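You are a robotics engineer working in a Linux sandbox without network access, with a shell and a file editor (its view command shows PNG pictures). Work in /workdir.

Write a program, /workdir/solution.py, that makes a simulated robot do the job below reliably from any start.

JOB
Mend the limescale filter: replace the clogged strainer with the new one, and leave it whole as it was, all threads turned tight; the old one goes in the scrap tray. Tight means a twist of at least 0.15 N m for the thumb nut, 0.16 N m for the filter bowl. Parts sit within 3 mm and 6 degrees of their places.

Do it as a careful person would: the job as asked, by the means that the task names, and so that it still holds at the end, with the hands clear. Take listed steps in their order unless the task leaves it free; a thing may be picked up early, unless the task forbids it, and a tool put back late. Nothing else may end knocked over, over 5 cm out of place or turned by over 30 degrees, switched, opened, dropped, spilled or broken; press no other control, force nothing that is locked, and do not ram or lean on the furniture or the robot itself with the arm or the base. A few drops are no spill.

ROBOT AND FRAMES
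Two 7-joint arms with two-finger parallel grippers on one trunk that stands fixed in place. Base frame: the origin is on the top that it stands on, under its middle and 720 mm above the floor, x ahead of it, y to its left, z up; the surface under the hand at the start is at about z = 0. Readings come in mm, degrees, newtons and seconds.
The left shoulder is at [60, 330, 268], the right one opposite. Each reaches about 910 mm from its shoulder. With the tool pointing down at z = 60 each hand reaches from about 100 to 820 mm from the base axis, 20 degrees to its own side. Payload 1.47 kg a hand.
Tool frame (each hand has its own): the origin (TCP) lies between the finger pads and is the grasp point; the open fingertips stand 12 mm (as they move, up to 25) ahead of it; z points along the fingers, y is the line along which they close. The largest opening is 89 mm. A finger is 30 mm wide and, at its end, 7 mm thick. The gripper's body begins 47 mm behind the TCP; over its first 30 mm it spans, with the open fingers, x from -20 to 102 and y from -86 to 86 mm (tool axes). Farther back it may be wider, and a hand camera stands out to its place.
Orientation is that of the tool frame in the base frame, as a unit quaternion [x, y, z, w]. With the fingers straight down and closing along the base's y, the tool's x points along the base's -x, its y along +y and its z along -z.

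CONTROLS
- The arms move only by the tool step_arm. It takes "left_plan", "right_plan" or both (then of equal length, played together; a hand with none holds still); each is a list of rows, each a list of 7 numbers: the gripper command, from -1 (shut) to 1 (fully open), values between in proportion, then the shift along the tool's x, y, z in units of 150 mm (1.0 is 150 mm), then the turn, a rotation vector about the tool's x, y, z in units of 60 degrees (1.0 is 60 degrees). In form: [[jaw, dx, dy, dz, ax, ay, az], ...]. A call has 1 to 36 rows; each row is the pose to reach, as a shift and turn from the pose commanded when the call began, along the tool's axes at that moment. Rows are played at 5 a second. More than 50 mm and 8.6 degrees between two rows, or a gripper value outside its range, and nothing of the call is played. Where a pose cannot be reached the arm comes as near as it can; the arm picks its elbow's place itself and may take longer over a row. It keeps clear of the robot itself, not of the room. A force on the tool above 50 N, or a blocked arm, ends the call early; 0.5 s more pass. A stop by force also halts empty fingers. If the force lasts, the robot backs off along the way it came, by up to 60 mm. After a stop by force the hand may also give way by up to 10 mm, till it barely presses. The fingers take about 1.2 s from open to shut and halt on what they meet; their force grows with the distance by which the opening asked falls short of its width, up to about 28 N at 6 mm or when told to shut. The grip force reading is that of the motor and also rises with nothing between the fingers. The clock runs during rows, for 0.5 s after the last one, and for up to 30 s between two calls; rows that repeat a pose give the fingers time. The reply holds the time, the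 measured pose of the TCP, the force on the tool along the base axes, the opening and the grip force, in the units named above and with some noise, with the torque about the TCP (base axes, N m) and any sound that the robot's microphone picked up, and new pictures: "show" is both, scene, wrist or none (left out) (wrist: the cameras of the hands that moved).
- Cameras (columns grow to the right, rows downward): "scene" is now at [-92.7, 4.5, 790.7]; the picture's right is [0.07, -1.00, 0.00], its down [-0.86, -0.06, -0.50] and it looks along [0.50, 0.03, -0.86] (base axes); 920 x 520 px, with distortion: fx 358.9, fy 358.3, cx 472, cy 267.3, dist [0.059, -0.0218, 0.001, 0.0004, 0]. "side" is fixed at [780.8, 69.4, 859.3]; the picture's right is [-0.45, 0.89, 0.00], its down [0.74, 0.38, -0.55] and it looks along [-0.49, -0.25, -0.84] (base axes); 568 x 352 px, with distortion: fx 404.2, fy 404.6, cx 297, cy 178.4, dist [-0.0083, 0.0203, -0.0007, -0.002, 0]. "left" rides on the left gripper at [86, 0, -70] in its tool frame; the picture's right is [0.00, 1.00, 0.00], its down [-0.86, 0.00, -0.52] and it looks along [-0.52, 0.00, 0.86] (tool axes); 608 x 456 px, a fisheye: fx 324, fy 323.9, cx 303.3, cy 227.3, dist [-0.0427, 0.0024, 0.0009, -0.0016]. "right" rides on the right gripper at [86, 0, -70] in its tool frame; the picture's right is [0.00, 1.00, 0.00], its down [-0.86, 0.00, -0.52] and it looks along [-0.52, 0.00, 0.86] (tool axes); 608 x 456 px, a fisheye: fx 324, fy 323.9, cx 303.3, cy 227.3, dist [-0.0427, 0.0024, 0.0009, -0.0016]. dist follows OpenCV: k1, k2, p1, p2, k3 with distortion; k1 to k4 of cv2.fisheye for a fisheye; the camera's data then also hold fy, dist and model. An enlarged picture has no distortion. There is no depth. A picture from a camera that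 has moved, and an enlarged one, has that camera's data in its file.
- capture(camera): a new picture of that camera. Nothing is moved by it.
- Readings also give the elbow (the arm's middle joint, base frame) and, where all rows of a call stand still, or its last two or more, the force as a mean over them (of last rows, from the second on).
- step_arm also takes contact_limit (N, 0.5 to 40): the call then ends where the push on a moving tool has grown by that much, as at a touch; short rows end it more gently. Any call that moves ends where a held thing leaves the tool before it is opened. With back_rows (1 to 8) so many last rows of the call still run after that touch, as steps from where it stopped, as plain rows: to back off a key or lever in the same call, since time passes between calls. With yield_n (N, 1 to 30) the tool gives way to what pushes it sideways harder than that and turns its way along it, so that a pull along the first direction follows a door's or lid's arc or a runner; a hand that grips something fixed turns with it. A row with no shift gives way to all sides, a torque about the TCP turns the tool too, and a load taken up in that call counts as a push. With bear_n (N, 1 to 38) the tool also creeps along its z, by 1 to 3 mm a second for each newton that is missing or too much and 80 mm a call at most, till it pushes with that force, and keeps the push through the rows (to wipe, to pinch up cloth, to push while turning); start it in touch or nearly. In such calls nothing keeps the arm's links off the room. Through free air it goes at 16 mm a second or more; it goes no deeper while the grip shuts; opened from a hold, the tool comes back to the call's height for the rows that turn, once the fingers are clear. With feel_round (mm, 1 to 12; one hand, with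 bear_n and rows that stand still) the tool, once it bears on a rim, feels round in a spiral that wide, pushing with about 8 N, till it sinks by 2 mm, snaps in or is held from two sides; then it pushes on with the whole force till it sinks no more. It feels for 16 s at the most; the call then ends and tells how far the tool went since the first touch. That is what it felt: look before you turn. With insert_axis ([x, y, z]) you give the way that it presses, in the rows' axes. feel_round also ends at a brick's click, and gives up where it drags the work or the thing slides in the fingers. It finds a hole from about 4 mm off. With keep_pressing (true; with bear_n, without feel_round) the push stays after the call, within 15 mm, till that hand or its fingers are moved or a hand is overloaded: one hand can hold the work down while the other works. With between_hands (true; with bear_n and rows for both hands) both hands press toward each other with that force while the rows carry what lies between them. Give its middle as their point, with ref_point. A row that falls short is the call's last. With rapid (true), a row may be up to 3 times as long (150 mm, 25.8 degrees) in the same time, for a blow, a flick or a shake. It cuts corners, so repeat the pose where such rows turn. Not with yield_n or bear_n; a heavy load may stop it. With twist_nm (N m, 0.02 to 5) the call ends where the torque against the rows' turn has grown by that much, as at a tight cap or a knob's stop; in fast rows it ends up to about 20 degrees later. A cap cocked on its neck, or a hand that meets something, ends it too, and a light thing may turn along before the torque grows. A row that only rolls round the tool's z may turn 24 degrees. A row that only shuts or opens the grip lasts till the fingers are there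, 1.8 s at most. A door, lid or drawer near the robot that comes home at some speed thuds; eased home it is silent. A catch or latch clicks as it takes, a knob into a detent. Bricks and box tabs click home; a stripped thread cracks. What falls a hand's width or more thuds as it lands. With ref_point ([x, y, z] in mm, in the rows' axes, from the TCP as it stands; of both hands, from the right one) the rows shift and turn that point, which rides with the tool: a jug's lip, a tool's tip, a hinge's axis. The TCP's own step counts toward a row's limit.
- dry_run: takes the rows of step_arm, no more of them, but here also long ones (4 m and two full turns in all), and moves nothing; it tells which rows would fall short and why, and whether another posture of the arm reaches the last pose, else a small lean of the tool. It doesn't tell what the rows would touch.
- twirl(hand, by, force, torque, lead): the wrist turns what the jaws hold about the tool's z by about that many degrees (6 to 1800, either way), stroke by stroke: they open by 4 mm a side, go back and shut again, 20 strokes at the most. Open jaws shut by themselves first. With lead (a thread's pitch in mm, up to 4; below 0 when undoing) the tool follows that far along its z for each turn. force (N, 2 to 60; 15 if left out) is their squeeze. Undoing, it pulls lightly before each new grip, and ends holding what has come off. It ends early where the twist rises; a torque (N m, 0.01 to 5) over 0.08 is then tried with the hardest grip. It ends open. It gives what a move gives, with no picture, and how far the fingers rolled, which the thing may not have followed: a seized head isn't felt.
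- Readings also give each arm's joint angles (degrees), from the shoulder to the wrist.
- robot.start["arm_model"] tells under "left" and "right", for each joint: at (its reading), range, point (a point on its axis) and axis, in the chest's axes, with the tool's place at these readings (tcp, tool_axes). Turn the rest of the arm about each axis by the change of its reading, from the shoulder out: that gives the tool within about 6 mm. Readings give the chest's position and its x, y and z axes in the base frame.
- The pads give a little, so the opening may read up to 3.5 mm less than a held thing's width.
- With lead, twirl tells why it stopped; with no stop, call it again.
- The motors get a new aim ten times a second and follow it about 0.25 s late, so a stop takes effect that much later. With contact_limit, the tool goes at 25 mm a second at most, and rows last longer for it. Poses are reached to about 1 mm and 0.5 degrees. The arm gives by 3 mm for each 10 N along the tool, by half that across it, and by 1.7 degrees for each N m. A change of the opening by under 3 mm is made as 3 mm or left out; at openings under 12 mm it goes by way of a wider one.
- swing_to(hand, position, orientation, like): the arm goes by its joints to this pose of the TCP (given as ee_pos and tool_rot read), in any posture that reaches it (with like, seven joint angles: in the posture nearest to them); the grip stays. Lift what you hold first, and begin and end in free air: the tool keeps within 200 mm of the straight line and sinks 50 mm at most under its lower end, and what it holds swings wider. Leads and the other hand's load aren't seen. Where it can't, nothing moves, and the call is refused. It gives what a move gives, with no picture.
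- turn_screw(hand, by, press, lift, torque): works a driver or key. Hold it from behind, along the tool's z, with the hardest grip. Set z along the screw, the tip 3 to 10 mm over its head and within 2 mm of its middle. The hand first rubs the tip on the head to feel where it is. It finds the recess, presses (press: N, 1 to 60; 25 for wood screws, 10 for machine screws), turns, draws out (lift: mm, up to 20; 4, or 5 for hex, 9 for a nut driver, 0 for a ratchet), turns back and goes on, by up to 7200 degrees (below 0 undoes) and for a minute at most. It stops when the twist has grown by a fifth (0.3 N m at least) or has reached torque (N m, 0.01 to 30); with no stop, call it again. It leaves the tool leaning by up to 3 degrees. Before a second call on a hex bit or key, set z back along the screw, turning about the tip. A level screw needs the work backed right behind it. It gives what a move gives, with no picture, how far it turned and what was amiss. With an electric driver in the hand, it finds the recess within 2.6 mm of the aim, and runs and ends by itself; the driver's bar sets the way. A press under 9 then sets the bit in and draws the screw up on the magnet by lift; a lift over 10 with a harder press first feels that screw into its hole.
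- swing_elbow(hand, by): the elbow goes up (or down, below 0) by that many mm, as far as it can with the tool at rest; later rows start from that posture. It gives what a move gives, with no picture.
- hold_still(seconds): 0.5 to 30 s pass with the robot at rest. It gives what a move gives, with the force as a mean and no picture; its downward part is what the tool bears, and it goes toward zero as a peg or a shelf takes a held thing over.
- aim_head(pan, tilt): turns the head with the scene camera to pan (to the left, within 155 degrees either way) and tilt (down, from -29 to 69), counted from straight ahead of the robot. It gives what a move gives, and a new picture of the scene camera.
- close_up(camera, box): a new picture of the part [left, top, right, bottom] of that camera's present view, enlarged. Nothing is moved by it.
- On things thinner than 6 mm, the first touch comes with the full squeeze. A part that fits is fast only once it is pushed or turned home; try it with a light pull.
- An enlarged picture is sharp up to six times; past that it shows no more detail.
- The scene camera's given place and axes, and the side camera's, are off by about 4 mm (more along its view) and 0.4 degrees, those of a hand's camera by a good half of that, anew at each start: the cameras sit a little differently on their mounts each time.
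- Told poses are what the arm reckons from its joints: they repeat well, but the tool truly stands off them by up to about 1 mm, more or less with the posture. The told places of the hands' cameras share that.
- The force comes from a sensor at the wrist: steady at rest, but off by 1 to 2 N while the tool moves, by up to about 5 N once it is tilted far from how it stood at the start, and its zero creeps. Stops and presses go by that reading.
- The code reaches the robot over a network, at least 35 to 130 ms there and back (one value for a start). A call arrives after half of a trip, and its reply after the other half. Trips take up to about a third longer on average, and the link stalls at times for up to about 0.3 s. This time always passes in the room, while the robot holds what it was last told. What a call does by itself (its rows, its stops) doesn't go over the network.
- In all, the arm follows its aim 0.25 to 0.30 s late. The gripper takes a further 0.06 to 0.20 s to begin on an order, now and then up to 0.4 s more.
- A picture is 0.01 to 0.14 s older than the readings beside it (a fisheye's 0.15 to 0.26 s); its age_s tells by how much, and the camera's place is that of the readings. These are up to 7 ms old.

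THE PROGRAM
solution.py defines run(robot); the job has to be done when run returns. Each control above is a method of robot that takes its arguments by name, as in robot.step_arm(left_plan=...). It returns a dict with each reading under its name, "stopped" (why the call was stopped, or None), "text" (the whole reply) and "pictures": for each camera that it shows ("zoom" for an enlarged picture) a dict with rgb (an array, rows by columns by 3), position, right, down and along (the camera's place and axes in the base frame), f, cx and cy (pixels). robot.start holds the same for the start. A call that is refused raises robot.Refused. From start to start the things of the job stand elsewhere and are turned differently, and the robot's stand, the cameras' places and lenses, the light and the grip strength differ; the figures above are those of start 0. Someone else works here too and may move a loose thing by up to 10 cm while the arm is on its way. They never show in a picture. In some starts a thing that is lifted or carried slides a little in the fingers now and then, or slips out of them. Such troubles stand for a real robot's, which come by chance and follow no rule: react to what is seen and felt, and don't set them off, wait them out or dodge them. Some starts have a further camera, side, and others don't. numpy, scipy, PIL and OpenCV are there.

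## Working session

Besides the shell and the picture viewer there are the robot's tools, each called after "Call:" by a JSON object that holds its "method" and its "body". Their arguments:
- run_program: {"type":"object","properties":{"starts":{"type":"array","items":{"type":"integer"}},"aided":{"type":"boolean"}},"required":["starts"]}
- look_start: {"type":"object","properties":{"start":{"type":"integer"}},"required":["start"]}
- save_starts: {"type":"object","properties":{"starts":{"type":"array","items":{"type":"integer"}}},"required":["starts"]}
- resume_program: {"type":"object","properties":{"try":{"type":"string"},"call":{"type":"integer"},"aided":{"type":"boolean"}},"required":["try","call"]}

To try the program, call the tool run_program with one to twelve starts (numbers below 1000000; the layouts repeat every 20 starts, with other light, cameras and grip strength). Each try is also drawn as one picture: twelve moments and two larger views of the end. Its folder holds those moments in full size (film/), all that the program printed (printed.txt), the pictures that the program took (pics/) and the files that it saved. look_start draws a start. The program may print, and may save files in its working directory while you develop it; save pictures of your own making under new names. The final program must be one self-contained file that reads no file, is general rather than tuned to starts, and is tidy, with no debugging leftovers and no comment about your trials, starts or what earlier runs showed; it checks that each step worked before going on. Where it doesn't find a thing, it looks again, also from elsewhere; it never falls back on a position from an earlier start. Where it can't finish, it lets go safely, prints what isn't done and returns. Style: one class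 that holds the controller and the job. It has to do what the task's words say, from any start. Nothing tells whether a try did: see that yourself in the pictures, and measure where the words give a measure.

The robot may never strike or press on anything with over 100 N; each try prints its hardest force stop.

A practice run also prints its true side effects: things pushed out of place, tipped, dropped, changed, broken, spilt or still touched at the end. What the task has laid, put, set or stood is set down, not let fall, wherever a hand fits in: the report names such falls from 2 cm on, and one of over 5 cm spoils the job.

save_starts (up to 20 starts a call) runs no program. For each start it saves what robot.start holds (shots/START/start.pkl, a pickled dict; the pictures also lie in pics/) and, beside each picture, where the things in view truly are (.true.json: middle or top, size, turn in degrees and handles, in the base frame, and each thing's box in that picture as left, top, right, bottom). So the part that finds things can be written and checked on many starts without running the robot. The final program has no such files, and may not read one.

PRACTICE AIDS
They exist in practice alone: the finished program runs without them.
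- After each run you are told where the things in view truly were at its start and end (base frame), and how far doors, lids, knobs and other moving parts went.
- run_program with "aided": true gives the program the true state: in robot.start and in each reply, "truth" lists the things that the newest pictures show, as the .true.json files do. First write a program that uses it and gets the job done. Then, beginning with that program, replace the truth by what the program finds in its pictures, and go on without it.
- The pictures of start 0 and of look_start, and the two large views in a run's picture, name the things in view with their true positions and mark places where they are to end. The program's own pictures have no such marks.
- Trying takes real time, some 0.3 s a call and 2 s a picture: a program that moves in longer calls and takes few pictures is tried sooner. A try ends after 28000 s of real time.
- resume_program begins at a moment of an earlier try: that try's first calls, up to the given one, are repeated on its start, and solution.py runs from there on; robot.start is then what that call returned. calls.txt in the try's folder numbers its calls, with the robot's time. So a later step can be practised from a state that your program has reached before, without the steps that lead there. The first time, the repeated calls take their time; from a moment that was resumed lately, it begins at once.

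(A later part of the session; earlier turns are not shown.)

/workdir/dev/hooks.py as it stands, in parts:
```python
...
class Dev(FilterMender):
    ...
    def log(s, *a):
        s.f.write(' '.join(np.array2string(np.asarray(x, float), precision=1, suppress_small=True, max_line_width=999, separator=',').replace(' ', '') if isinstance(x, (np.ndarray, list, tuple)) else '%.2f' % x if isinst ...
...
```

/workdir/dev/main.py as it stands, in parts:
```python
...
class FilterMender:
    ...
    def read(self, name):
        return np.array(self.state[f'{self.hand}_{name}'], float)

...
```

View /workdir/runs/010_start0/film.png

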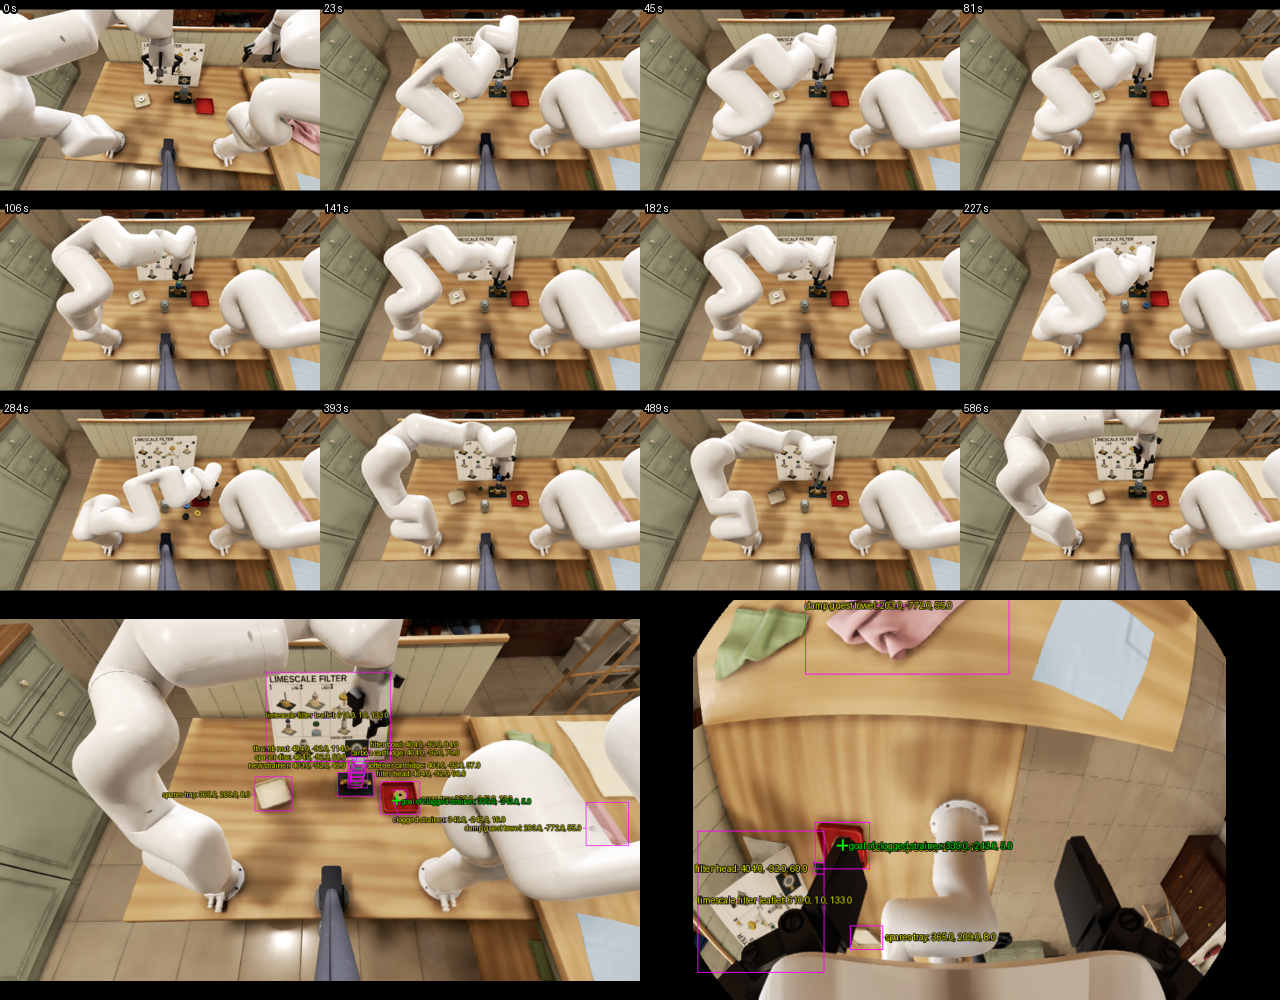

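```bash
cd /workdir && cat > dev/sum.py <<'E'
import sys,re,glob,os
def short(l):
    l=re.sub(r' el \[[^\]]*\]','',l.rstrip()); l=re.sub(r' cpu [\d.]+','',l); l=re.sub(r'STOP (\d+) \((left|right) hand\): (.{0,26}).*',r'STOP \3',l); l=l.replace('fit_part<','')
    return l[:150]
if __name__=='__main__':
  for d in sorted(glob.glob('runs/%s*'%sys.argv[1]),key=lambda d:int(d.split('start')[1].split('_')[0])):
    if not os.path.exists(d+'/log.txt'): continue
    L=open(d+'/log.txt').read().split('\n'); print('==',d)
    tw={};step=''
    for l in L:
        w=l.split(' ')
        if len(w)<2: continue
        if w[1]=='STEP': step=' '.join(w[2:5])
        if w[1] in('TROUBLE','SLIDE','MOVED','CRASH','CAL'): print('  ',short(l),'|',step[:16])
        if 'is_tight' in l: tw.setdefault(step,[]).append(l.split(' Mz ')[1].split()[0])
        if w[1]=='END':
            print('  ',*[k[6:]+':'+','.join(v) for k,v in tw.items()])
            D=dict(zip(w[3::2],w[4::2]))
            try:
                import numpy as np
                D={k:np.array(eval(v)) for k,v in D.items()}; h=D['filhe']
                print('   END',w[0],w[2],'head',h[[0,1,3]].round(),'z',[float(D[k][2]) for k in('newst','spadi','carca','sofca','thunu','filbo')],'yaw nut/bowl',[round((D[k][3]-h[3]+180)%360-180) for k in('thunu','filbo')],'old',(D['clost'][:3]-D['filsc'][:3]).round())
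            except Exception as e: print('  ',l[:200])
E
cat > dev/show.py <<'E'
import sys,glob,re
sys.path.insert(0,'dev'); from sum import short
d=glob.glob('runs/%s*start%s'%(sys.argv[1],sys.argv[2]))[0]; a,b=int(sys.argv[3]),int(sys.argv[4]); pat=sys.argv[5] if len(sys.argv)>5 else ''
for l in open(d+'/log.txt'):
    w=l.split(' ')
    if w[0].isdigit() and a<=int(w[0])<=b and re.search(pat,l): print(short(l))
E
python dev/sum.py 010; python dev/show.py 010 0 160 400 'STEP|LOC|tight|lower_onto|REJ' | grep -v regrip; head -5 runs/010_start0/calls.txt | cut -c1-200
```

```text
== runs/010_start0
   22 CAL left [-0.6,0.6,-0.2,0.2,-0.,-0.] 99.89 [405.6,-92.3,0.] | calibrate t11
   183 MOVED new strainer [405.,-92.,49.,-96.,0.] [405.,-92.,45.,-95.,0.] | refit new strain
162 LOC relocate<discard red 0.37 [341.,-243.,0.] 0.20 [339.,-273.,0.]
168 STEP refit new strainer t285
176 M travel<lower_onto_filter t300 [406.7,-92.5,191.8,-50.6,0.2] F [-0.3,-0.3,-0.2] Mz 0.01 g 41.3
177 FIT sight_axis<lower_onto_filter filter head match 0.69 [405.,-92.3,0.] tilt [0.,-0.] err [-1.,-0.3,0.]
177 FIT sight_axis<lower_onto_filter filter head match 0.70 [404.9,-92.3,0.] tilt [-0.,-0.] err [-1.1,-0.3,0.]
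179 M lower_onto_filter<refit t303 [406.7,-93.3,160.9,-50.6,0.1] F [-0.1,0.2,-0.1] Mz 0.00 g 41.3
180 M lower_onto_filter<refit t305 [406.,-93.9,143.9,-50.6,-0.2] F [0.2,0.9,0.1] Mz 0.01 g 41.3 STOP the force on the tool chan
181 M lower_onto_filter<refit t316 [404.8,-92.1,73.,-49.9,0.9] F [0.4,-0.7,0.4] Mz 0.01 g 41.3 STOP it sank and bears again, o
182 M lower_onto_filter<refit t317 [404.9,-92.4,75.4,-50.,0.9] F [-0.1,-0.1,-0.4] Mz 0.01 g 41.3
186 STEP refit spacer disc t321
194 M travel<lower_onto_filter t335 [403.8,-91.5,194.7,-50.6,0.2] F [-0.4,-0.1,0.] Mz 0.01 g 44.4
195 FIT sight_axis<lower_onto_filter filter head match 0.69 [404.7,-92.,0.] tilt [0.,-0.] err [-1.3,-0.,0.]
195 FIT sight_axis<lower_onto_filter filter head match 0.74 [404.6,-92.,0.] tilt [0.,0.] err [-1.4,-0.,0.]
197 M lower_onto_filter<refit t338 [404.5,-92.,149.1,-50.6,0.2] F [-0.1,0.1,0.] Mz 0.01 g 44.4
198 M lower_onto_filter<refit t340 [403.9,-93.,133.2,-50.9,-0.1] F [-0.2,-0.1,0.5] Mz 0.01 g 44.4 STOP the force on the tool chan
199 M lower_onto_filter<refit t350 [403.6,-91.8,81.4,-51.2,1.] F [-0.5,0.4,0.4] Mz 0.00 g 43.9 STOP it sank and bears again, o
200 M lower_onto_filter<refit t350 [403.9,-91.8,81.3,-51.1,1.1] F [-0.4,0.4,0.5] Mz 0.00 g 43.9 STOP the force on the tool chan
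204 STEP refit carbon cartridge t355
212 M travel<lower_onto_filter t369 [404.4,-92.2,185.1,-50.7,0.2] F [0.1,-0.1,-0.3] Mz 0.01 g 41.5
213 FIT sight_axis<lower_onto_filter filter head match 0.67 [404.2,-91.5,0.] tilt [0.,0.] err [-0.8,-0.5,0.]
213 FIT sight_axis<lower_onto_filter filter head match 0.60 [403.8,-91.2,0.] tilt [0.,-0.] err [-1.2,-0.2,0.]
215 M lower_onto_filter<refit t372 [404.1,-91.8,154.,-50.7,-0.2] F [-0.1,-0.1,-0.2] Mz 0.00 g 41.5
216 M lower_onto_filter<refit t376 [404.,-92.1,94.8,-51.2,0.2] F [-0.2,0.1,1.] Mz 0.00 g 41.5 STOP the force on the tool chan
220 STEP refit softener cartridge t380
228 M travel<lower_onto_filter t394 [404.4,-91.5,184.8,-50.6,0.1] F [0.1,0.,-0.1] Mz 0.00 g 41.5
229 FIT sight_axis<lower_onto_filter filter head match 0.69 [404.,-91.6,0.] tilt [-0.,0.] err [-1.,-0.6,0.]
229 FIT sight_axis<lower_onto_filter filter head match 0.76 [403.9,-91.6,0.] tilt [0.,0.] err [-1.1,-0.6,0.]
231 M lower_onto_filter<refit t396 [404.5,-91.7,153.6,-50.6,0.1] F [0.2,0.,-0.5] Mz 0.01 g 41.5
232 M lower_onto_filter<refit t399 [404.2,-92.7,116.4,-50.6,0.2] F [-0.1,0.,0.3] Mz 0.01 g 41.5 STOP the force on the tool chan
236 STEP refit thumb nut t403
244 M travel<lower_onto_filter t416 [404.5,-92.,191.3,-50.9,-0.1] F [0.,-0.2,0.2] Mz 0.00 g 28.1
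245 FIT sight_axis<lower_onto_filter filter head match 0.62 [403.7,-91.4,0.] tilt [0.,-0.] err [-1.3,-0.4,0.]
245 FIT sight_axis<lower_onto_filter filter head match 0.68 [403.6,-91.4,0.] tilt [-0.,-0.] err [-1.4,-0.4,0.]
247 M lower_onto_filter<refit t419 [404.3,-92.3,150.4,-50.9,-0.1] F [-0.1,0.,0.1] Mz 0.00 g 28.1
248 M lower_onto_filter<refit t420 [404.6,-92.8,146.1,-50.4,-0.1] F [-0.4,0.1,0.3] Mz 0.00 g 28.1 STOP the force on the tool chan
249 M lower_onto_filter<refit t428 [403.9,-91.5,142.4,-50.6,1.3] F [2.9,-2.5,-1.3] Mz 0.00 g 28.1 STOP it sank and bears again, o
250 M lower_onto_filter<refit t429 [403.9,-91.5,142.4,-50.6,1.4] F [2.4,-1.4,-0.1] Mz 0.01 g 28.1 STOP the force on the tool chan
251 M screw<tighten t432 [404.1,-91.6,141.9,-200.7,0.9] F [4.3,-1.1,1.1] Mz 0.02 g 28.1
255 M screw<tighten t443 [403.3,-91.6,140.1,-200.7,-0.1] F [1.4,1.3,4.1] Mz 0.02 g 28.1
259 M screw<tighten t452 [403.2,-91.5,137.1,-201.,-0.2] F [2.9,-0.8,0.] Mz 0.03 g 28.1
263 M screw<tighten t462 [403.7,-91.5,137.3,-200.6,-0.1] F [0.3,0.5,-0.1] Mz 0.00 g 28.1
267 M screw<tighten t471 [404.,-91.8,136.6,-201.,-0.1] F [3.,-1.2,-0.2] Mz 0.03 g 28.1
271 M screw<tighten t480 [402.1,-91.8,135.9,-200.8,0.2] F [-1.4,-2.8,0.9] Mz -0.01 g 28.1
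275 M screw<tighten t489 [402.7,-91.9,135.5,-200.9,0.3] F [0.9,-6.,0.1] Mz 0.03 g 28.1
279 M screw<tighten t503 [403.,-92.2,133.6,-119.5,-0.] F [-0.9,-0.6,0.6] Mz -0.24 g 28.1 STOP the torque grew by the amo
280 M is_tight<tighten t504 [403.,-92.2,133.6,-121.4,-0.] F [-0.5,-0.5,0.1] Mz 0.31 g 28.1
281 M is_tight<tighten t504 [403.1,-92.1,133.6,-124.2,0.1] F [-0.1,-0.8,-0.1] Mz 0.38 g 28.1
287 STEP refit filter bowl t511
295 M travel<lower_onto_filter t524 [403.4,-92.1,259.4,-50.8,-0.1] F [-0.3,-0.2,-0.6] Mz 0.01 g 35.5
296 FIT sight_axis<lower_onto_filter filter head match 0.62 [402.8,-91.9,0.] tilt [0.,-0.] err [-1.2,0.1,0.]
296 FIT sight_axis<lower_onto_filter filter head match 0.50 [402.7,-91.9,0.] tilt [0.,0.] err [-1.3,0.1,0.]
298 M lower_onto_filter<refit t527 [403.1,-92.6,252.2,-50.8,-0.1] F [-0.3,-0.1,-0.2] Mz 0.01 g 35.5
299 M lower_onto_filter<refit t531 [403.2,-92.3,160.4,-50.9,-0.2] F [-0.5,0.2,0.7] Mz 0.01 g 35.5 STOP the force on the tool chan
300 M screw<tighten t534 [403.,-92.1,159.8,-201.1,-0.2] F [-2.5,1.7,2.9] Mz 0.04 g 35.5
304 M screw<tighten t544 [402.7,-92.,157.4,-200.5,-0.1] F [-0.5,1.4,2.5] Mz 0.04 g 35.3
308 M screw<tighten t553 [402.5,-92.,155.4,-200.7,0.] F [-3.,-0.7,0.1] Mz 0.05 g 35.3
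312 M screw<tighten t567 [402.7,-92.1,153.9,-151.9,0.1] F [0.4,-0.8,0.3] Mz 0.04 g 35.5
313 M screw<tighten t569 [402.8,-91.8,153.7,-200.7,-0.] F [-0.5,-0.8,0.] Mz 0.03 g 35.5
317 M screw<tighten t576 [403.,-91.9,153.8,77.,-0.1] F [0.3,0.1,0.] Mz -0.24 g 35.3 STOP the torque grew by the amo
318 M is_tight<tighten t577 [403.,-91.9,153.7,75.2,-0.1] F [-0.3,-0.5,-0.3] Mz 0.30 g 35.3
319 M is_tight<tighten t578 [403.1,-91.9,153.7,72.2,-0.1] F [-0.8,-0.5,0.1] Mz 0.30 g 35.3
1 1.0 s step_arm
2 4.4 s swing_to
3 5.7 s step_arm
4 9.5 s swing_to
5 10.6 s aim_head
```

```bash
cd /workdir && python dev/show.py 010 0 168 199 'FIT| H |grasp|shut'; python dev/show.py 010 0 237 246 'FIT| H |grasp|shut'
```

```text
170 FIT hover new strainer match 0.88 [364.4,208.6,28.] tilt [-0.,-0.] err [-0.6,-0.4,1.]
171 M grasp<take t292 [364.8,208.9,59.4,-22.,-0.1] F [0.,0.1,-0.2] Mz 0.01 g 57.6
172 M grasp<take t293 [364.9,208.3,41.6,-22.,-0.] F [-0.1,0.1,0.3] Mz 0.01 g 57.6
173 M set_jaws<shut_on t294 [364.9,208.3,41.6,-22.,-0.] F [-0.2,-0.1,0.4] Mz 0.01 g 41.3
174 H new strainer [-0.7,-0.1,25.6,-0.]
175 FIT sight_held new strainer match 0.88 [363.3,208.8,62.] tilt [-0.,0.4] err [-0.7,-0.2,-0.]
175 FIT sight_held new strainer match 0.88 [363.4,208.8,62.1] tilt [0.,0.4] err [-0.6,-0.2,0.1]
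177 FIT sight_axis<lower_onto_filter filter head match 0.69 [405.,-92.3,0.] tilt [0.,-0.] err [-1.,-0.3,0.]
177 FIT sight_axis<lower_onto_filter filter head match 0.70 [404.9,-92.3,0.] tilt [-0.,-0.] err [-1.1,-0.3,0.]
178 FIT sight_held new strainer match 0.90 [405.6,-91.4,177.1] tilt [0.,0.1] err [-1.4,-0.4,0.1]
178 FIT sight_held new strainer match 0.92 [405.5,-91.3,177.1] tilt [-0.,0.1] err [-1.5,-0.3,0.1]
186 FIT sight_axis<find_in_filter filter head match 0.68 [404.7,-92.2,0.] tilt [-0.,-0.] err [-1.3,-0.2,0.]
186 FIT sight_axis<find_in_filter filter head match 0.74 [404.6,-92.1,0.] tilt [-0.,0.] err [-1.4,-0.1,0.]
186 FIT find_in_filter new strainer match 0.63 [404.6,-92.3,57.9] tilt [-0.,0.] err [-0.4,-0.3,1.9]
188 FIT hover spacer disc match 0.97 [230.6,-216.7,9.2] tilt [-0.,-0.] err [-0.4,0.3,1.2]
189 M grasp<take t327 [230.3,-216.8,40.3,-27.7,-0.2] F [-0.4,-0.3,0.] Mz 0.01 g 58.3
190 M grasp<take t328 [230.6,-217.,25.3,-27.8,-0.2] F [-0.1,0.1,0.1] Mz 0.01 g 58.3
191 M set_jaws<shut_on t330 [230.7,-217.,25.6,-27.8,-0.2] F [-0.1,0.,0.] Mz 0.01 g 44.4
192 H spacer disc [1.,-0.3,22.,-0.2]
193 FIT sight_held spacer disc match 0.95 [229.8,-216.5,44.] tilt [-0.,-0.] err [-1.2,0.5,1.]
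193 FIT sight_held spacer disc match 0.95 [229.7,-216.5,44.] tilt [-0.,0.1] err [-1.3,0.5,1.]
195 FIT sight_axis<lower_onto_filter filter head match 0.69 [404.7,-92.,0.] tilt [0.,-0.] err [-1.3,-0.,0.]
195 FIT sight_axis<lower_onto_filter filter head match 0.74 [404.6,-92.,0.] tilt [0.,0.] err [-1.4,-0.,0.]
196 FIT sight_held spacer disc match 0.92 [403.6,-91.4,177.6] tilt [-0.,-0.] err [-1.4,-0.4,0.6]
196 FIT sight_held spacer disc match 0.92 [403.5,-91.3,177.4] tilt [-0.,0.1] err [-1.5,-0.3,0.4]
238 FIT hover thumb nut match 0.93 [435.4,34.8,13.] tilt [-0.,-0.] err [-0.6,-0.2,1.]
239 M grasp<take t408 [434.8,34.9,45.7,-53.3,0.1] F [-0.2,0.2,0.4] Mz 0.01 g 42.7
240 M grasp<take t410 [435.9,34.8,27.1,-53.3,0.1] F [0.,0.,0.2] Mz 0.01 g 42.7
241 M set_jaws<shut_on t411 [435.9,34.7,27.2,-53.3,0.1] F [-0.1,0.,0.3] Mz 0.00 g 28.1
242 H thumb nut [-0.2,-0.8,21.2,-0.1]
243 FIT sight_held thumb nut match 0.88 [434.8,35.8,47.7] tilt [-0.,0.3] err [-1.2,-0.2,0.7]
243 FIT sight_held thumb nut match 0.88 [434.8,35.8,47.8] tilt [-0.,0.3] err [-1.2,-0.2,0.8]
245 FIT sight_axis<lower_onto_filter filter head match 0.62 [403.7,-91.4,0.] tilt [0.,-0.] err [-1.3,-0.4,0.]
245 FIT sight_axis<lower_onto_filter filter head match 0.68 [403.6,-91.4,0.] tilt [-0.,-0.] err [-1.4,-0.4,0.]
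246 FIT sight_held thumb nut match 0.90 [403.9,-91.3,177.] tilt [-0.,-0.4] err [-1.1,-0.3,1.]
246 FIT sight_held thumb nut match 0.90 [403.8,-91.2,176.9] tilt [-0.,-0.3] err [-1.2,-0.2,0.9]
```

Call:
{"method": "run_program", "body": {"starts": [1,2,3,4,5,6,7,8,9,10,11,12], "aided": true}}

```text
start 1: the program ran to its end; ended at 250 s after 149 calls; force stops 0; side effects: filter carbon is still touched; picture: runs/011_start1/film.png
truly, at the start (base frame, mm): filter head middle [245.0, 148.0, 60.0], turned -108.0 degrees; new strainer middle [244.0, 305.0, 16.0], turned -90.0 degrees; spacer disc middle [245.0, 148.0, 60.0], turned -108.0 degrees; carbon cartridge middle [245.0, 148.0, 75.0], turned -108.0 degrees; softener cartridge middle [245.0, 148.0, 97.0], turned -108.0 degrees; thumb nut middle [245.0, 148.0, 114.0], turned -108.0 degrees; filter bowl middle [245.0, 148.0, 84.0], turned -108.0 degrees; clogged strainer middle [245.0, 148.0, 45.0], turned -108.0 degrees; filter scrap tray top [253.0, -143.0, 5.0], turned -90.0 degrees; limescale filter leaflet middle [526.0, 110.0, 133.0], turned -90.0 degrees; spares tray middle [244.0, 305.0, 8.0], turned -90.0 degrees; scrap tray middle [253.0, -143.0, 13.0], turned -90.0 degrees
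truly, at the end (base frame, mm): filter head middle [245.0, 148.0, 60.0], turned -108.0 degrees; new strainer middle [244.0, 305.0, 16.0], turned -90.0 degrees; spacer disc middle [245.0, 148.0, 60.0], turned -108.0 degrees; carbon cartridge middle [158.0, 146.0, 171.0], turned -98.0 degrees; softener cartridge middle [190.0, 26.0, 11.0], turned -61.0 degrees; thumb nut middle [339.0, 241.0, 6.0], turned -20.0 degrees; filter bowl middle [340.0, 0.0, 58.0], turned -156.0 degrees; clogged strainer middle [245.0, 148.0, 45.0], turned -108.0 degrees; filter scrap tray top [253.0, -143.0, 5.0], turned -90.0 degrees; spares tray middle [244.0, 305.0, 8.0], turned -90.0 degrees; scrap tray middle [253.0, -143.0, 13.0], turned -90.0 degrees; limescale filter leaflet middle [526.0, 110.0, 133.0], turned -90.0 degrees
Trying again: the arm fell short of its pose
Trying again: the arm fell short of its pose
Trying again: the arm fell short of its pose
Trying again: the arm fell short of its pose
Trying again: the arm fell short of its pose
Stopped: the arm fell short of its pose. Not done: take off the carbon cartridge; take off the spacer disc; put the clogged strainer in the scrap tray; fit the new strainer; fit the spacer disc; fit the carbon cartridge; fit the softener cartridge; fit the thumb nut; fit the filter bowl.
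The hand could not be drawn clear: the arm fell short of its pose

start 2: the program ran to its end; ended at 8 s after 4 calls; force stops 0; side effects: none; picture: runs/011_start2/film.png
truly, at the start (base frame, mm): filter head middle [357.0, -98.0, 60.0], turned -42.0 degrees; new strainer middle [161.0, 84.0, 16.0], turned -33.0 degrees; spacer disc middle [357.0, -98.0, 60.0], turned -42.0 degrees; carbon cartridge middle [357.0, -98.0, 75.0], turned -42.0 degrees; softener cartridge middle [357.0, -98.0, 97.0], turned -42.0 degrees; thumb nut middle [357.0, -98.0, 114.0], turned -42.0 degrees; filter bowl middle [357.0, -98.0, 84.0], turned -42.0 degrees; clogged strainer middle [357.0, -98.0, 45.0], turned -42.0 degrees; filter scrap tray top [463.0, -213.0, 5.0], turned -55.0 degrees; scrap tray middle [463.0, -213.0, 13.0], turned -55.0 degrees; wet flannel middle [903.0, -483.0, 55.0], its own corners [[980.0, -381.0, 43.0], [915.0, -440.0, 43.0], [821.0, -609.0, 43.0], [1001.0, -517.0, 44.0]], 49% lying open; limescale filter leaflet middle [483.0, 106.0, 133.0], turned -49.0 degrees; spares tray middle [161.0, 84.0, 8.0], turned -33.0 degrees; damp guest towel middle [724.0, -721.0, 55.0], its own corners [[767.0, -635.0, 43.0], [658.0, -666.0, 43.0], [677.0, -898.0, 43.0], [867.0, -728.0, 44.0]], 49% lying open
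truly, at the end (base frame, mm): filter head middle [357.0, -98.0, 60.0], turned -42.0 degrees; new strainer middle [161.0, 84.0, 16.0], turned -33.0 degrees; spacer disc middle [357.0, -98.0, 60.0], turned -42.0 degrees; carbon cartridge middle [357.0, -98.0, 75.0], turned -42.0 degrees; softener cartridge middle [357.0, -98.0, 97.0], turned -42.0 degrees; thumb nut middle [357.0, -98.0, 114.0], turned -42.0 degrees; filter bowl middle [357.0, -98.0, 84.0], turned -42.0 degrees; clogged strainer middle [357.0, -98.0, 45.0], turned -42.0 degrees; filter scrap tray top [463.0, -213.0, 5.0], turned -55.0 degrees; wet flannel middle [903.0, -483.0, 55.0], its own corners [[980.0, -381.0, 43.0], [915.0, -440.0, 43.0], [821.0, -609.0, 43.0], [1001.0, -517.0, 44.0]], 49% lying open
Stopped: the arm fell short of its pose. Not done: take off the filter bowl; take off the thumb nut; take off the softener cartridge; take off the carbon cartridge; take off the spacer disc; put the clogged strainer in the scrap tray; fit the new strainer; fit the spacer disc; fit the carbon cartridge; fit the softener cartridge; fit the thumb nut; fit the filter bowl.

start 3: the program ran to its end; ended at 642 s after 345 calls; force stops 0; side effects: none; picture: runs/011_start3/film.png
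truly, at the start (base frame, mm): filter head middle [373.0, -113.0, 60.0], turned -32.0 degrees; new strainer middle [167.0, 43.0, 16.0], turned -31.0 degrees; spacer disc middle [373.0, -113.0, 60.0], turned -32.0 degrees; carbon cartridge middle [373.0, -113.0, 75.0], turned -32.0 degrees; softener cartridge middle [373.0, -113.0, 97.0], turned -32.0 degrees; thumb nut middle [373.0, -113.0, 114.0], turned -32.0 degrees; filter bowl middle [373.0, -113.0, 84.0], turned -32.0 degrees; clogged strainer middle [373.0, -113.0, 45.0], turned -32.0 degrees; filter scrap tray top [482.0, -275.0, 5.0], turned -45.0 degrees; limescale filter leaflet middle [513.0, 96.0, 133.0], turned -47.0 degrees; scrap tray middle [482.0, -275.0, 13.0], turned -45.0 degrees; spares tray middle [167.0, 43.0, 8.0], turned -31.0 degrees
truly, at the end (base frame, mm): filter head middle [373.0, -113.0, 60.0], turned -32.0 degrees; new strainer middle [373.0, -113.0, 45.0], turned -70.0 degrees; spacer disc middle [373.0, -113.0, 60.0], turned -36.0 degrees; carbon cartridge middle [372.0, -113.0, 75.0], turned 13.0 degrees; softener cartridge middle [373.0, -113.0, 97.0], turned -33.0 degrees; thumb nut middle [373.0, -113.0, 114.0], turned 38.0 degrees; filter bowl middle [373.0, -113.0, 84.0], turned -60.0 degrees; clogged strainer middle [484.0, -275.0, 16.0], turned -59.0 degrees; filter scrap tray top [482.0, -275.0, 5.0], turned -45.0 degrees; limescale filter leaflet middle [513.0, 96.0, 133.0], turned -47.0 degrees; scrap tray middle [482.0, -275.0, 13.0], turned -45.0 degrees; spares tray middle [167.0, 43.0, 8.0], turned -31.0 degrees
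The filter is mended.

start 4: the program ran to its end; ended at 8 s after 4 calls; force stops 0; side effects: none; picture: runs/011_start4/film.png
truly, at the start (base frame, mm): filter head middle [365.0, -114.0, 60.0], turned -62.0 degrees; new strainer middle [205.0, 36.0, 16.0], turned -72.0 degrees; spacer disc middle [365.0, -114.0, 60.0], turned -62.0 degrees; carbon cartridge middle [365.0, -114.0, 75.0], turned -62.0 degrees; softener cartridge middle [365.0, -114.0, 97.0], turned -62.0 degrees; thumb nut middle [365.0, -114.0, 114.0], turned -62.0 degrees; filter bowl middle [365.0, -114.0, 84.0], turned -62.0 degrees; clogged strainer middle [365.0, -114.0, 45.0], turned -62.0 degrees; filter scrap tray top [491.0, -279.0, 5.0], turned -45.0 degrees; limescale filter leaflet middle [519.0, 81.0, 133.0], turned -42.0 degrees; scrap tray middle [491.0, -279.0, 13.0], turned -45.0 degrees; wet flannel middle [939.0, -519.0, 55.0], its own corners [[1015.0, -416.0, 43.0], [950.0, -475.0, 43.0], [857.0, -644.0, 43.0], [1037.0, -552.0, 44.0]], 49% lying open; spares tray middle [205.0, 36.0, 8.0], turned -72.0 degrees
truly, at the end (base frame, mm): filter head middle [365.0, -114.0, 60.0], turned -62.0 degrees; new strainer middle [205.0, 36.0, 16.0], turned -72.0 degrees; spacer disc middle [365.0, -114.0, 60.0], turned -62.0 degrees; carbon cartridge middle [365.0, -114.0, 75.0], turned -62.0 degrees; softener cartridge middle [365.0, -114.0, 97.0], turned -62.0 degrees; thumb nut middle [365.0, -114.0, 114.0], turned -62.0 degrees; filter bowl middle [365.0, -114.0, 84.0], turned -62.0 degrees; clogged strainer middle [365.0, -114.0, 45.0], turned -62.0 degrees; filter scrap tray top [491.0, -279.0, 5.0], turned -45.0 degrees; scrap tray middle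 [491.0, -279.0, 13.0], turned -45.0 degrees
Stopped: the arm fell short of its pose. Not done: take off the filter bowl; take off the thumb nut; take off the softener cartridge; take off the carbon cartridge; take off the spacer disc; put the clogged strainer in the scrap tray; fit the new strainer; fit the spacer disc; fit the carbon cartridge; fit the softener cartridge; fit the thumb nut; fit the filter bowl.

start 5: the program ran to its end; ended at 100 s after 71 calls; force stops 0; side effects: none; picture: runs/011_start5/film.png
truly, at the start (base frame, mm): filter head middle [214.0, 126.0, 60.0], turned -78.0 degrees; new strainer middle [255.0, 308.0, 16.0], turned -71.0 degrees; spacer disc middle [214.0, 126.0, 60.0], turned -78.0 degrees; carbon cartridge middle [214.0, 126.0, 75.0], turned -78.0 degrees; softener cartridge middle [214.0, 126.0, 97.0], turned -78.0 degrees; thumb nut middle [214.0, 126.0, 114.0], turned -78.0 degrees; filter bowl middle [214.0, 126.0, 84.0], turned -78.0 degrees; clogged strainer middle [214.0, 126.0, 45.0], turned -78.0 degrees; filter scrap tray top [279.0, -137.0, 5.0], turned -99.0 degrees; limescale filter leaflet middle [519.0, 116.0, 133.0], turned -88.0 degrees; spares tray middle [255.0, 308.0, 8.0], turned -71.0 degrees; scrap tray middle [279.0, -137.0, 13.0], turned -99.0 degrees
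truly, at the end (base frame, mm): filter head middle [214.0, 126.0, 60.0], turned -78.0 degrees; new strainer middle [255.0, 308.0, 16.0], turned -71.0 degrees; spacer disc middle [214.0, 126.0, 60.0], turned -78.0 degrees; carbon cartridge middle [214.0, 126.0, 75.0], turned -78.0 degrees; softener cartridge middle [214.0, 126.0, 97.0], turned -78.0 degrees; thumb nut middle [214.0, 126.0, 114.0], turned -78.0 degrees; filter bowl middle [214.0, 126.0, 84.0], turned -78.0 degrees; clogged strainer middle [214.0, 126.0, 45.0], turned -78.0 degrees; filter scrap tray top [279.0, -137.0, 5.0], turned -99.0 degrees; spares tray middle [255.0, 308.0, 8.0], turned -71.0 degrees; limescale filter leaflet middle [519.0, 116.0, 133.0], turned -88.0 degrees; scrap tray middle [279.0, -137.0, 13.0], turned -99.0 degrees
Trying again: the arm fell short of its pose
Trying again: the arm fell short of its pose
Trying again: the arm fell short of its pose
Trying again: the arm fell short of its pose
Trying again: the arm fell short of its pose
Stopped: the arm fell short of its pose. Not done: take off the filter bowl; take off the thumb nut; take off the softener cartridge; take off the carbon cartridge; take off the spacer disc; put the clogged strainer in the scrap tray; fit the new strainer; fit the spacer disc; fit the carbon cartridge; fit the softener cartridge; fit the thumb nut; fit the filter bowl.
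The hand could not be drawn clear: the arm fell short of its pose

start 6: the program ran to its end; ended at 276 s after 163 calls; force stops 0; side effects: filter carbon is still touched; picture: runs/011_start6/film.png
truly, at the start (base frame, mm): filter head middle [233.0, 133.0, 60.0], turned -97.0 degrees; new strainer middle [259.0, 298.0, 16.0], turned -90.0 degrees; spacer disc middle [233.0, 133.0, 60.0], turned -97.0 degrees; carbon cartridge middle [233.0, 133.0, 75.0], turned -97.0 degrees; softener cartridge middle [233.0, 133.0, 97.0], turned -97.0 degrees; thumb nut middle [233.0, 133.0, 114.0], turned -97.0 degrees; filter bowl middle [233.0, 133.0, 84.0], turned -97.0 degrees; clogged strainer middle [233.0, 133.0, 45.0], turned -97.0 degrees; filter scrap tray top [272.0, -168.0, 5.0], turned -106.0 degrees; limescale filter leaflet middle [506.0, 104.0, 133.0], turned -98.0 degrees; spares tray middle [259.0, 298.0, 8.0], turned -90.0 degrees; scrap tray middle [272.0, -168.0, 13.0], turned -106.0 degrees
truly, at the end (base frame, mm): filter head middle [233.0, 133.0, 60.0], turned -97.0 degrees; new strainer middle [259.0, 298.0, 16.0], turned -90.0 degrees; spacer disc middle [233.0, 133.0, 60.0], turned -97.0 degrees; carbon cartridge middle [146.0, 141.0, 170.0], turned -87.0 degrees; softener cartridge middle [321.0, 40.0, 11.0], turned -96.0 degrees; thumb nut middle [339.0, 210.0, 6.0], turned 93.0 degrees; filter bowl middle [186.0, -34.0, 58.0], turned -130.0 degrees; clogged strainer middle [233.0, 133.0, 45.0], turned -97.0 degrees; filter scrap tray top [272.0, -168.0, 5.0], turned -106.0 degrees; spares tray middle [259.0, 298.0, 8.0], turned -90.0 degrees; limescale filter leaflet middle [506.0, 104.0, 133.0], turned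 -98.0 degrees; scrap tray middle [272.0, -168.0, 13.0], turned -106.0 degrees
Trying again: the softener cartridge is not seen in the fingers
Trying again: the arm fell short of its pose
Trying again: the arm fell short of its pose
Trying again: the arm fell short of its pose
Trying again: the arm fell short of its pose
Trying again: the arm fell short of its pose
Stopped: the arm fell short of its pose. Not done: take off the carbon cartridge; take off the spacer disc; put the clogged strainer in the scrap tray; fit the new strainer; fit the spacer disc; fit the carbon cartridge; fit the softener cartridge; fit the thumb nut; fit the filter bowl.
The hand could not be drawn clear: the arm fell short of its pose

start 7: the program ran to its end; ended at 477 s after 278 calls; force stops 0; side effects: none; picture: runs/011_start7/film.png
truly, at the start (base frame, mm): filter head middle [325.0, -34.0, 60.0], turned -28.0 degrees; new strainer middle [169.0, 33.0, 16.0], turned -42.0 degrees; spacer disc middle [325.0, -34.0, 60.0], turned -28.0 degrees; carbon cartridge middle [325.0, -34.0, 75.0], turned -28.0 degrees; softener cartridge middle [325.0, -34.0, 97.0], turned -28.0 degrees; thumb nut middle [325.0, -34.0, 114.0], turned -28.0 degrees; filter bowl middle [325.0, -34.0, 84.0], turned -28.0 degrees; clogged strainer middle [325.0, -34.0, 45.0], turned -28.0 degrees; filter scrap tray top [531.0, -280.0, 5.0], turned -51.0 degrees; limescale filter leaflet middle [516.0, 93.0, 133.0], turned -46.0 degrees; scrap tray middle [531.0, -280.0, 13.0], turned -51.0 degrees; spares tray middle [169.0, 33.0, 8.0], turned -42.0 degrees
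truly, at the end (base frame, mm): filter head middle [325.0, -34.0, 60.0], turned -28.0 degrees; new strainer middle [325.0, -33.0, 45.0], turned -67.0 degrees; spacer disc middle [326.0, -33.0, 60.0], turned -27.0 degrees; carbon cartridge middle [280.0, 91.0, 11.0], turned -29.0 degrees; softener cartridge middle [220.0, -110.0, 11.0], turned 98.0 degrees; thumb nut middle [295.0, -160.0, 6.0], turned 141.0 degrees; filter bowl middle [476.0, -126.0, 58.0], turned -74.0 degrees; clogged strainer middle [532.0, -278.0, 16.0], turned -70.0 degrees; filter scrap tray top [531.0, -280.0, 5.0], turned -51.0 degrees; limescale filter leaflet middle [516.0, 93.0, 133.0], turned -46.0 degrees; spares tray middle [169.0, 33.0, 8.0], turned -42.0 degrees
truly, parts that move: shipping carton left wall turns from 90 (shut) to 0 (open) degrees: 2 at the start, 2 to 2 on the way, 2 at the end
Trying again: the carbon cartridge is not seen in the fingers
Trying again: the carbon cartridge is not seen in the fingers
Trying again: the carbon cartridge is not seen in the fingers
Trying again: the carbon cartridge is not seen in the fingers
Trying again: the carbon cartridge is not seen in the fingers
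Stopped: the carbon cartridge is not seen in the fingers. Not done: fit the carbon cartridge; fit the softener cartridge; fit the thumb nut; fit the filter bowl.

start 8: the program ran to its end; ended at 287 s after 173 calls; force stops 0; side effects: filter disc is still touched; picture: runs/011_start8/film.png
truly, at the start (base frame, mm): filter head middle [231.0, 139.0, 60.0], turned -99.0 degrees; new strainer middle [261.0, 306.0, 16.0], turned -93.0 degrees; spacer disc middle [231.0, 139.0, 60.0], turned -99.0 degrees; carbon cartridge middle [231.0, 139.0, 75.0], turned -99.0 degrees; softener cartridge middle [231.0, 139.0, 97.0], turned -99.0 degrees; thumb nut middle [231.0, 139.0, 114.0], turned -99.0 degrees; filter bowl middle [231.0, 139.0, 84.0], turned -99.0 degrees; clogged strainer middle [231.0, 139.0, 45.0], turned -99.0 degrees; filter scrap tray top [274.0, -155.0, 5.0], turned -101.0 degrees; limescale filter leaflet middle [508.0, 77.0, 133.0], turned -85.0 degrees; spares tray middle [261.0, 306.0, 8.0], turned -93.0 degrees; scrap tray middle [274.0, -155.0, 13.0], turned -101.0 degrees
truly, at the end (base frame, mm): filter head middle [231.0, 139.0, 60.0], turned -99.0 degrees; new strainer middle [261.0, 306.0, 16.0], turned -93.0 degrees; spacer disc middle [152.0, 143.0, 165.0], turned -87.0 degrees; carbon cartridge middle [185.0, -64.0, 11.0], turned -58.0 degrees; softener cartridge middle [330.0, 221.0, 11.0], turned -59.0 degrees; thumb nut middle [195.0, 15.0, 6.0], turned 47.0 degrees; filter bowl middle [344.0, 4.0, 58.0], turned -149.0 degrees; clogged strainer middle [231.0, 139.0, 45.0], turned -99.0 degrees; filter scrap tray top [274.0, -155.0, 5.0], turned -101.0 degrees; spares tray middle [261.0, 306.0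, 8.0], turned -93.0 degrees; limescale filter leaflet middle [508.0, 77.0, 133.0], turned -85.0 degrees; scrap tray middle [274.0, -155.0, 13.0], turned -101.0 degrees
Trying again: the arm fell short of its pose
Trying again: the thumb nut slipped out of the fingers
Trying again: the arm fell short of its pose
Trying again: the arm fell short of its pose
Trying again: the arm fell short of its pose
Trying again: the arm fell short of its pose
Trying again: the arm fell short of its pose
Stopped: the arm fell short of its pose. Not done: take off the spacer disc; put the clogged strainer in the scrap tray; fit the new strainer; fit the spacer disc; fit the carbon cartridge; fit the softener cartridge; fit the thumb nut; fit the filter bowl.
The hand could not be drawn clear: the arm fell short of its pose

start 9: the program ran to its end; ended at 96 s after 71 calls; force stops 0; side effects: none; picture: runs/011_start9/film.png
truly, at the start (base frame, mm): filter head middle [217.0, 132.0, 60.0], turned -128.0 degrees; new strainer middle [240.0, 322.0, 16.0], turned -95.0 degrees; spacer disc middle [217.0, 132.0, 60.0], turned -128.0 degrees; carbon cartridge middle [217.0, 132.0, 75.0], turned -128.0 degrees; softener cartridge middle [217.0, 132.0, 97.0], turned -128.0 degrees; thumb nut middle [217.0, 132.0, 114.0], turned -128.0 degrees; filter bowl middle [217.0, 132.0, 84.0], turned -128.0 degrees; clogged strainer middle [217.0, 132.0, 45.0], turned -128.0 degrees; filter scrap tray top [267.0, -125.0, 5.0], turned -90.0 degrees; limescale filter leaflet middle [507.0, 77.0, 133.0], turned -97.0 degrees; spares tray middle [240.0, 322.0, 8.0], turned -95.0 degrees; scrap tray middle [267.0, -125.0, 13.0], turned -90.0 degrees
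truly, at the end (base frame, mm): filter head middle [217.0, 132.0, 60.0], turned -128.0 degrees; new strainer middle [240.0, 322.0, 16.0], turned -95.0 degrees; spacer disc middle [217.0, 132.0, 60.0], turned -128.0 degrees; carbon cartridge middle [217.0, 132.0, 75.0], turned -128.0 degrees; softener cartridge middle [217.0, 132.0, 97.0], turned -128.0 degrees; thumb nut middle [217.0, 132.0, 114.0], turned -128.0 degrees; filter bowl middle [217.0, 132.0, 84.0], turned -128.0 degrees; clogged strainer middle [217.0, 132.0, 45.0], turned -128.0 degrees; filter scrap tray top [267.0, -125.0, 5.0], turned -90.0 degrees; spares tray middle [240.0, 322.0, 8.0], turned -95.0 degrees; limescale filter leaflet middle [507.0, 77.0, 133.0], turned -97.0 degrees; scrap tray middle [267.0, -125.0, 13.0], turned -90.0 degrees
Trying again: the arm fell short of its pose
Trying again: the arm fell short of its pose
Trying again: the arm fell short of its pose
Trying again: the arm fell short of its pose
Trying again: the arm fell short of its pose
Stopped: the arm fell short of its pose. Not done: take off the filter bowl; take off the thumb nut; take off the softener cartridge; take off the carbon cartridge; take off the spacer disc; put the clogged strainer in the scrap tray; fit the new strainer; fit the spacer disc; fit the carbon cartridge; fit the softener cartridge; fit the thumb nut; fit the filter bowl.
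The hand could not be drawn clear: the arm fell short of its pose

start 10: the program ran to its end; ended at 107 s after 65 calls; force stops 0; side effects: filter bowl is still touched; picture: runs/011_start10/film.png
truly, at the start (base frame, mm): filter head middle [295.0, -76.0, 60.0], turned -68.0 degrees; new strainer middle [176.0, 53.0, 16.0], turned -47.0 degrees; spacer disc middle [295.0, -76.0, 60.0], turned -68.0 degrees; carbon cartridge middle [295.0, -76.0, 75.0], turned -68.0 degrees; softener cartridge middle [295.0, -76.0, 97.0], turned -68.0 degrees; thumb nut middle [295.0, -76.0, 114.0], turned -68.0 degrees; filter bowl middle [295.0, -76.0, 84.0], turned -68.0 degrees; clogged strainer middle [295.0, -76.0, 45.0], turned -68.0 degrees; filter scrap tray top [488.0, -267.0, 5.0], turned -45.0 degrees; limescale filter leaflet middle [508.0, 72.0, 133.0], turned -50.0 degrees; scrap tray middle [488.0, -267.0, 13.0], turned -45.0 degrees; spares tray middle [176.0, 53.0, 8.0], turned -47.0 degrees
truly, at the end (base frame, mm): filter head middle [295.0, -76.0, 60.0], turned -68.0 degrees; new strainer middle [176.0, 53.0, 16.0], turned -47.0 degrees; spacer disc middle [295.0, -76.0, 60.0], turned -68.0 degrees; carbon cartridge middle [295.0, -76.0, 75.0], turned -68.0 degrees; softener cartridge middle [295.0, -76.0, 97.0], turned -68.0 degrees; thumb nut middle [295.0, -76.0, 114.0], turned -68.0 degrees; filter bowl middle [250.0, -246.0, 190.0], turned -84.0 degrees; clogged strainer middle [295.0, -76.0, 45.0], turned -68.0 degrees; filter scrap tray top [488.0, -267.0, 5.0], turned -45.0 degrees; scrap tray middle [488.0, -267.0, 13.0], turned -45.0 degrees; spares tray middle [176.0, 53.0, 8.0], turned -47.0 degrees;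 limescale filter leaflet middle [508.0, 72.0, 133.0], turned -50.0 degrees
Trying again: the arm fell short of its pose
Trying again: the arm fell short of its pose
Trying again: the arm fell short of its pose
Trying again: the arm fell short of its pose
Trying again: the arm fell short of its pose
Stopped: the arm fell short of its pose. Not done: take off the filter bowl; take off the thumb nut; take off the softener cartridge; take off the carbon cartridge; take off the spacer disc; put the clogged strainer in the scrap tray; fit the new strainer; fit the spacer disc; fit the carbon cartridge; fit the softener cartridge; fit the thumb nut; fit the filter bowl.
The hand could not be drawn clear: the arm fell short of its pose

start 11: the program ran to its end; ended at 593 s after 331 calls; force stops 0; side effects: none; picture: runs/011_start11/film.png
truly, at the start (base frame, mm): filter head middle [313.0, -90.0, 60.0], turned -56.0 degrees; new strainer middle [203.0, 18.0, 16.0], turned -53.0 degrees; spacer disc middle [313.0, -90.0, 60.0], turned -56.0 degrees; carbon cartridge middle [313.0, -90.0, 75.0], turned -56.0 degrees; softener cartridge middle [313.0, -90.0, 97.0], turned -56.0 degrees; thumb nut middle [313.0, -90.0, 114.0], turned -56.0 degrees; filter bowl middle [313.0, -90.0, 84.0], turned -56.0 degrees; clogged strainer middle [313.0, -90.0, 45.0], turned -56.0 degrees; filter scrap tray top [517.0, -272.0, 5.0], turned -41.0 degrees; limescale filter leaflet middle [522.0, 65.0, 133.0], turned -40.0 degrees; spares tray middle [203.0, 18.0, 8.0], turned -53.0 degrees; scrap tray middle [517.0, -272.0, 13.0], turned -41.0 degrees
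truly, at the end (base frame, mm): filter head middle [313.0, -90.0, 60.0], turned -56.0 degrees; new strainer middle [313.0, -90.0, 45.0], turned -78.0 degrees; spacer disc middle [314.0, -91.0, 60.0], turned -103.0 degrees; carbon cartridge middle [314.0, -91.0, 75.0], turned -103.0 degrees; softener cartridge middle [313.0, -90.0, 97.0], turned -103.0 degrees; thumb nut middle [313.0, -90.0, 114.0], turned 17.0 degrees; filter bowl middle [313.0, -90.0, 84.0], turned -82.0 degrees; clogged strainer middle [518.0, -272.0, 16.0], turned -92.0 degrees; filter scrap tray top [517.0, -272.0, 5.0], turned -41.0 degrees; spares tray middle [203.0, 18.0, 8.0], turned -53.0 degrees; limescale filter leaflet middle [522.0, 65.0, 133.0], turned -40.0 degrees; scrap tray middle [517.0, -272.0, 13.0], turned -41.0 degrees
The filter is mended.

start 12: the program ran to its end; ended at 332 s after 191 calls; force stops 0; side effects: none; picture: runs/011_start12/film.png
truly, at the start (base frame, mm): filter head middle [381.0, -80.0, 60.0], turned -69.0 degrees; new strainer middle [177.0, 67.0, 16.0], turned -44.0 degrees; spacer disc middle [381.0, -80.0, 60.0], turned -69.0 degrees; carbon cartridge middle [381.0, -80.0, 75.0], turned -69.0 degrees; softener cartridge middle [381.0, -80.0, 97.0], turned -69.0 degrees; thumb nut middle [381.0, -80.0, 114.0], turned -69.0 degrees; filter bowl middle [381.0, -80.0, 84.0], turned -69.0 degrees; clogged strainer middle [381.0, -80.0, 45.0], turned -69.0 degrees; filter scrap tray top [498.0, -253.0, 5.0], turned -41.0 degrees; limescale filter leaflet middle [516.0, 79.0, 133.0], turned -49.0 degrees; scrap tray middle [498.0, -253.0, 13.0], turned -41.0 degrees; spares tray middle [177.0, 67.0, 8.0], turned -44.0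 degrees
truly, at the end (base frame, mm): filter head middle [381.0, -80.0, 60.0], turned -69.0 degrees; new strainer middle [177.0, 67.0, 16.0], turned -44.0 degrees; spacer disc middle [381.0, -80.0, 60.0], turned -69.0 degrees; carbon cartridge middle [381.0, -80.0, 75.0], turned -69.0 degrees; softener cartridge middle [255.0, -50.0, 11.0], turned 25.0 degrees; thumb nut middle [320.0, 35.0, 6.0], turned 85.0 degrees; filter bowl middle [310.0, -239.0, 58.0], turned -117.0 degrees; clogged strainer middle [381.0, -80.0, 45.0], turned -69.0 degrees; filter scrap tray top [498.0, -253.0, 5.0], turned -41.0 degrees; spares tray middle [177.0, 67.0, 8.0], turned -44.0 degrees; limescale filter leaflet middle [516.0, 79.0, 133.0], turned -49.0 degrees; scrap tray middle [498.0, -253.0, 13.0], turned -41.0 degrees
Trying again: the softener cartridge is not seen in the fingers
Trying again: the softener cartridge is not seen in the fingers
Trying again: the softener cartridge is not seen in the fingers
Trying again: the softener cartridge is not seen in the fingers
Trying again: the softener cartridge is not seen in the fingers
Stopped: the softener cartridge is not seen in the fingers. Not done: take off the softener cartridge; take off the carbon cartridge; take off the spacer disc; put the clogged strainer in the scrap tray; fit the new strainer; fit the spacer disc; fit the carbon cartridge; fit the softener cartridge; fit the thumb nut; fit the filter bowl.
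```

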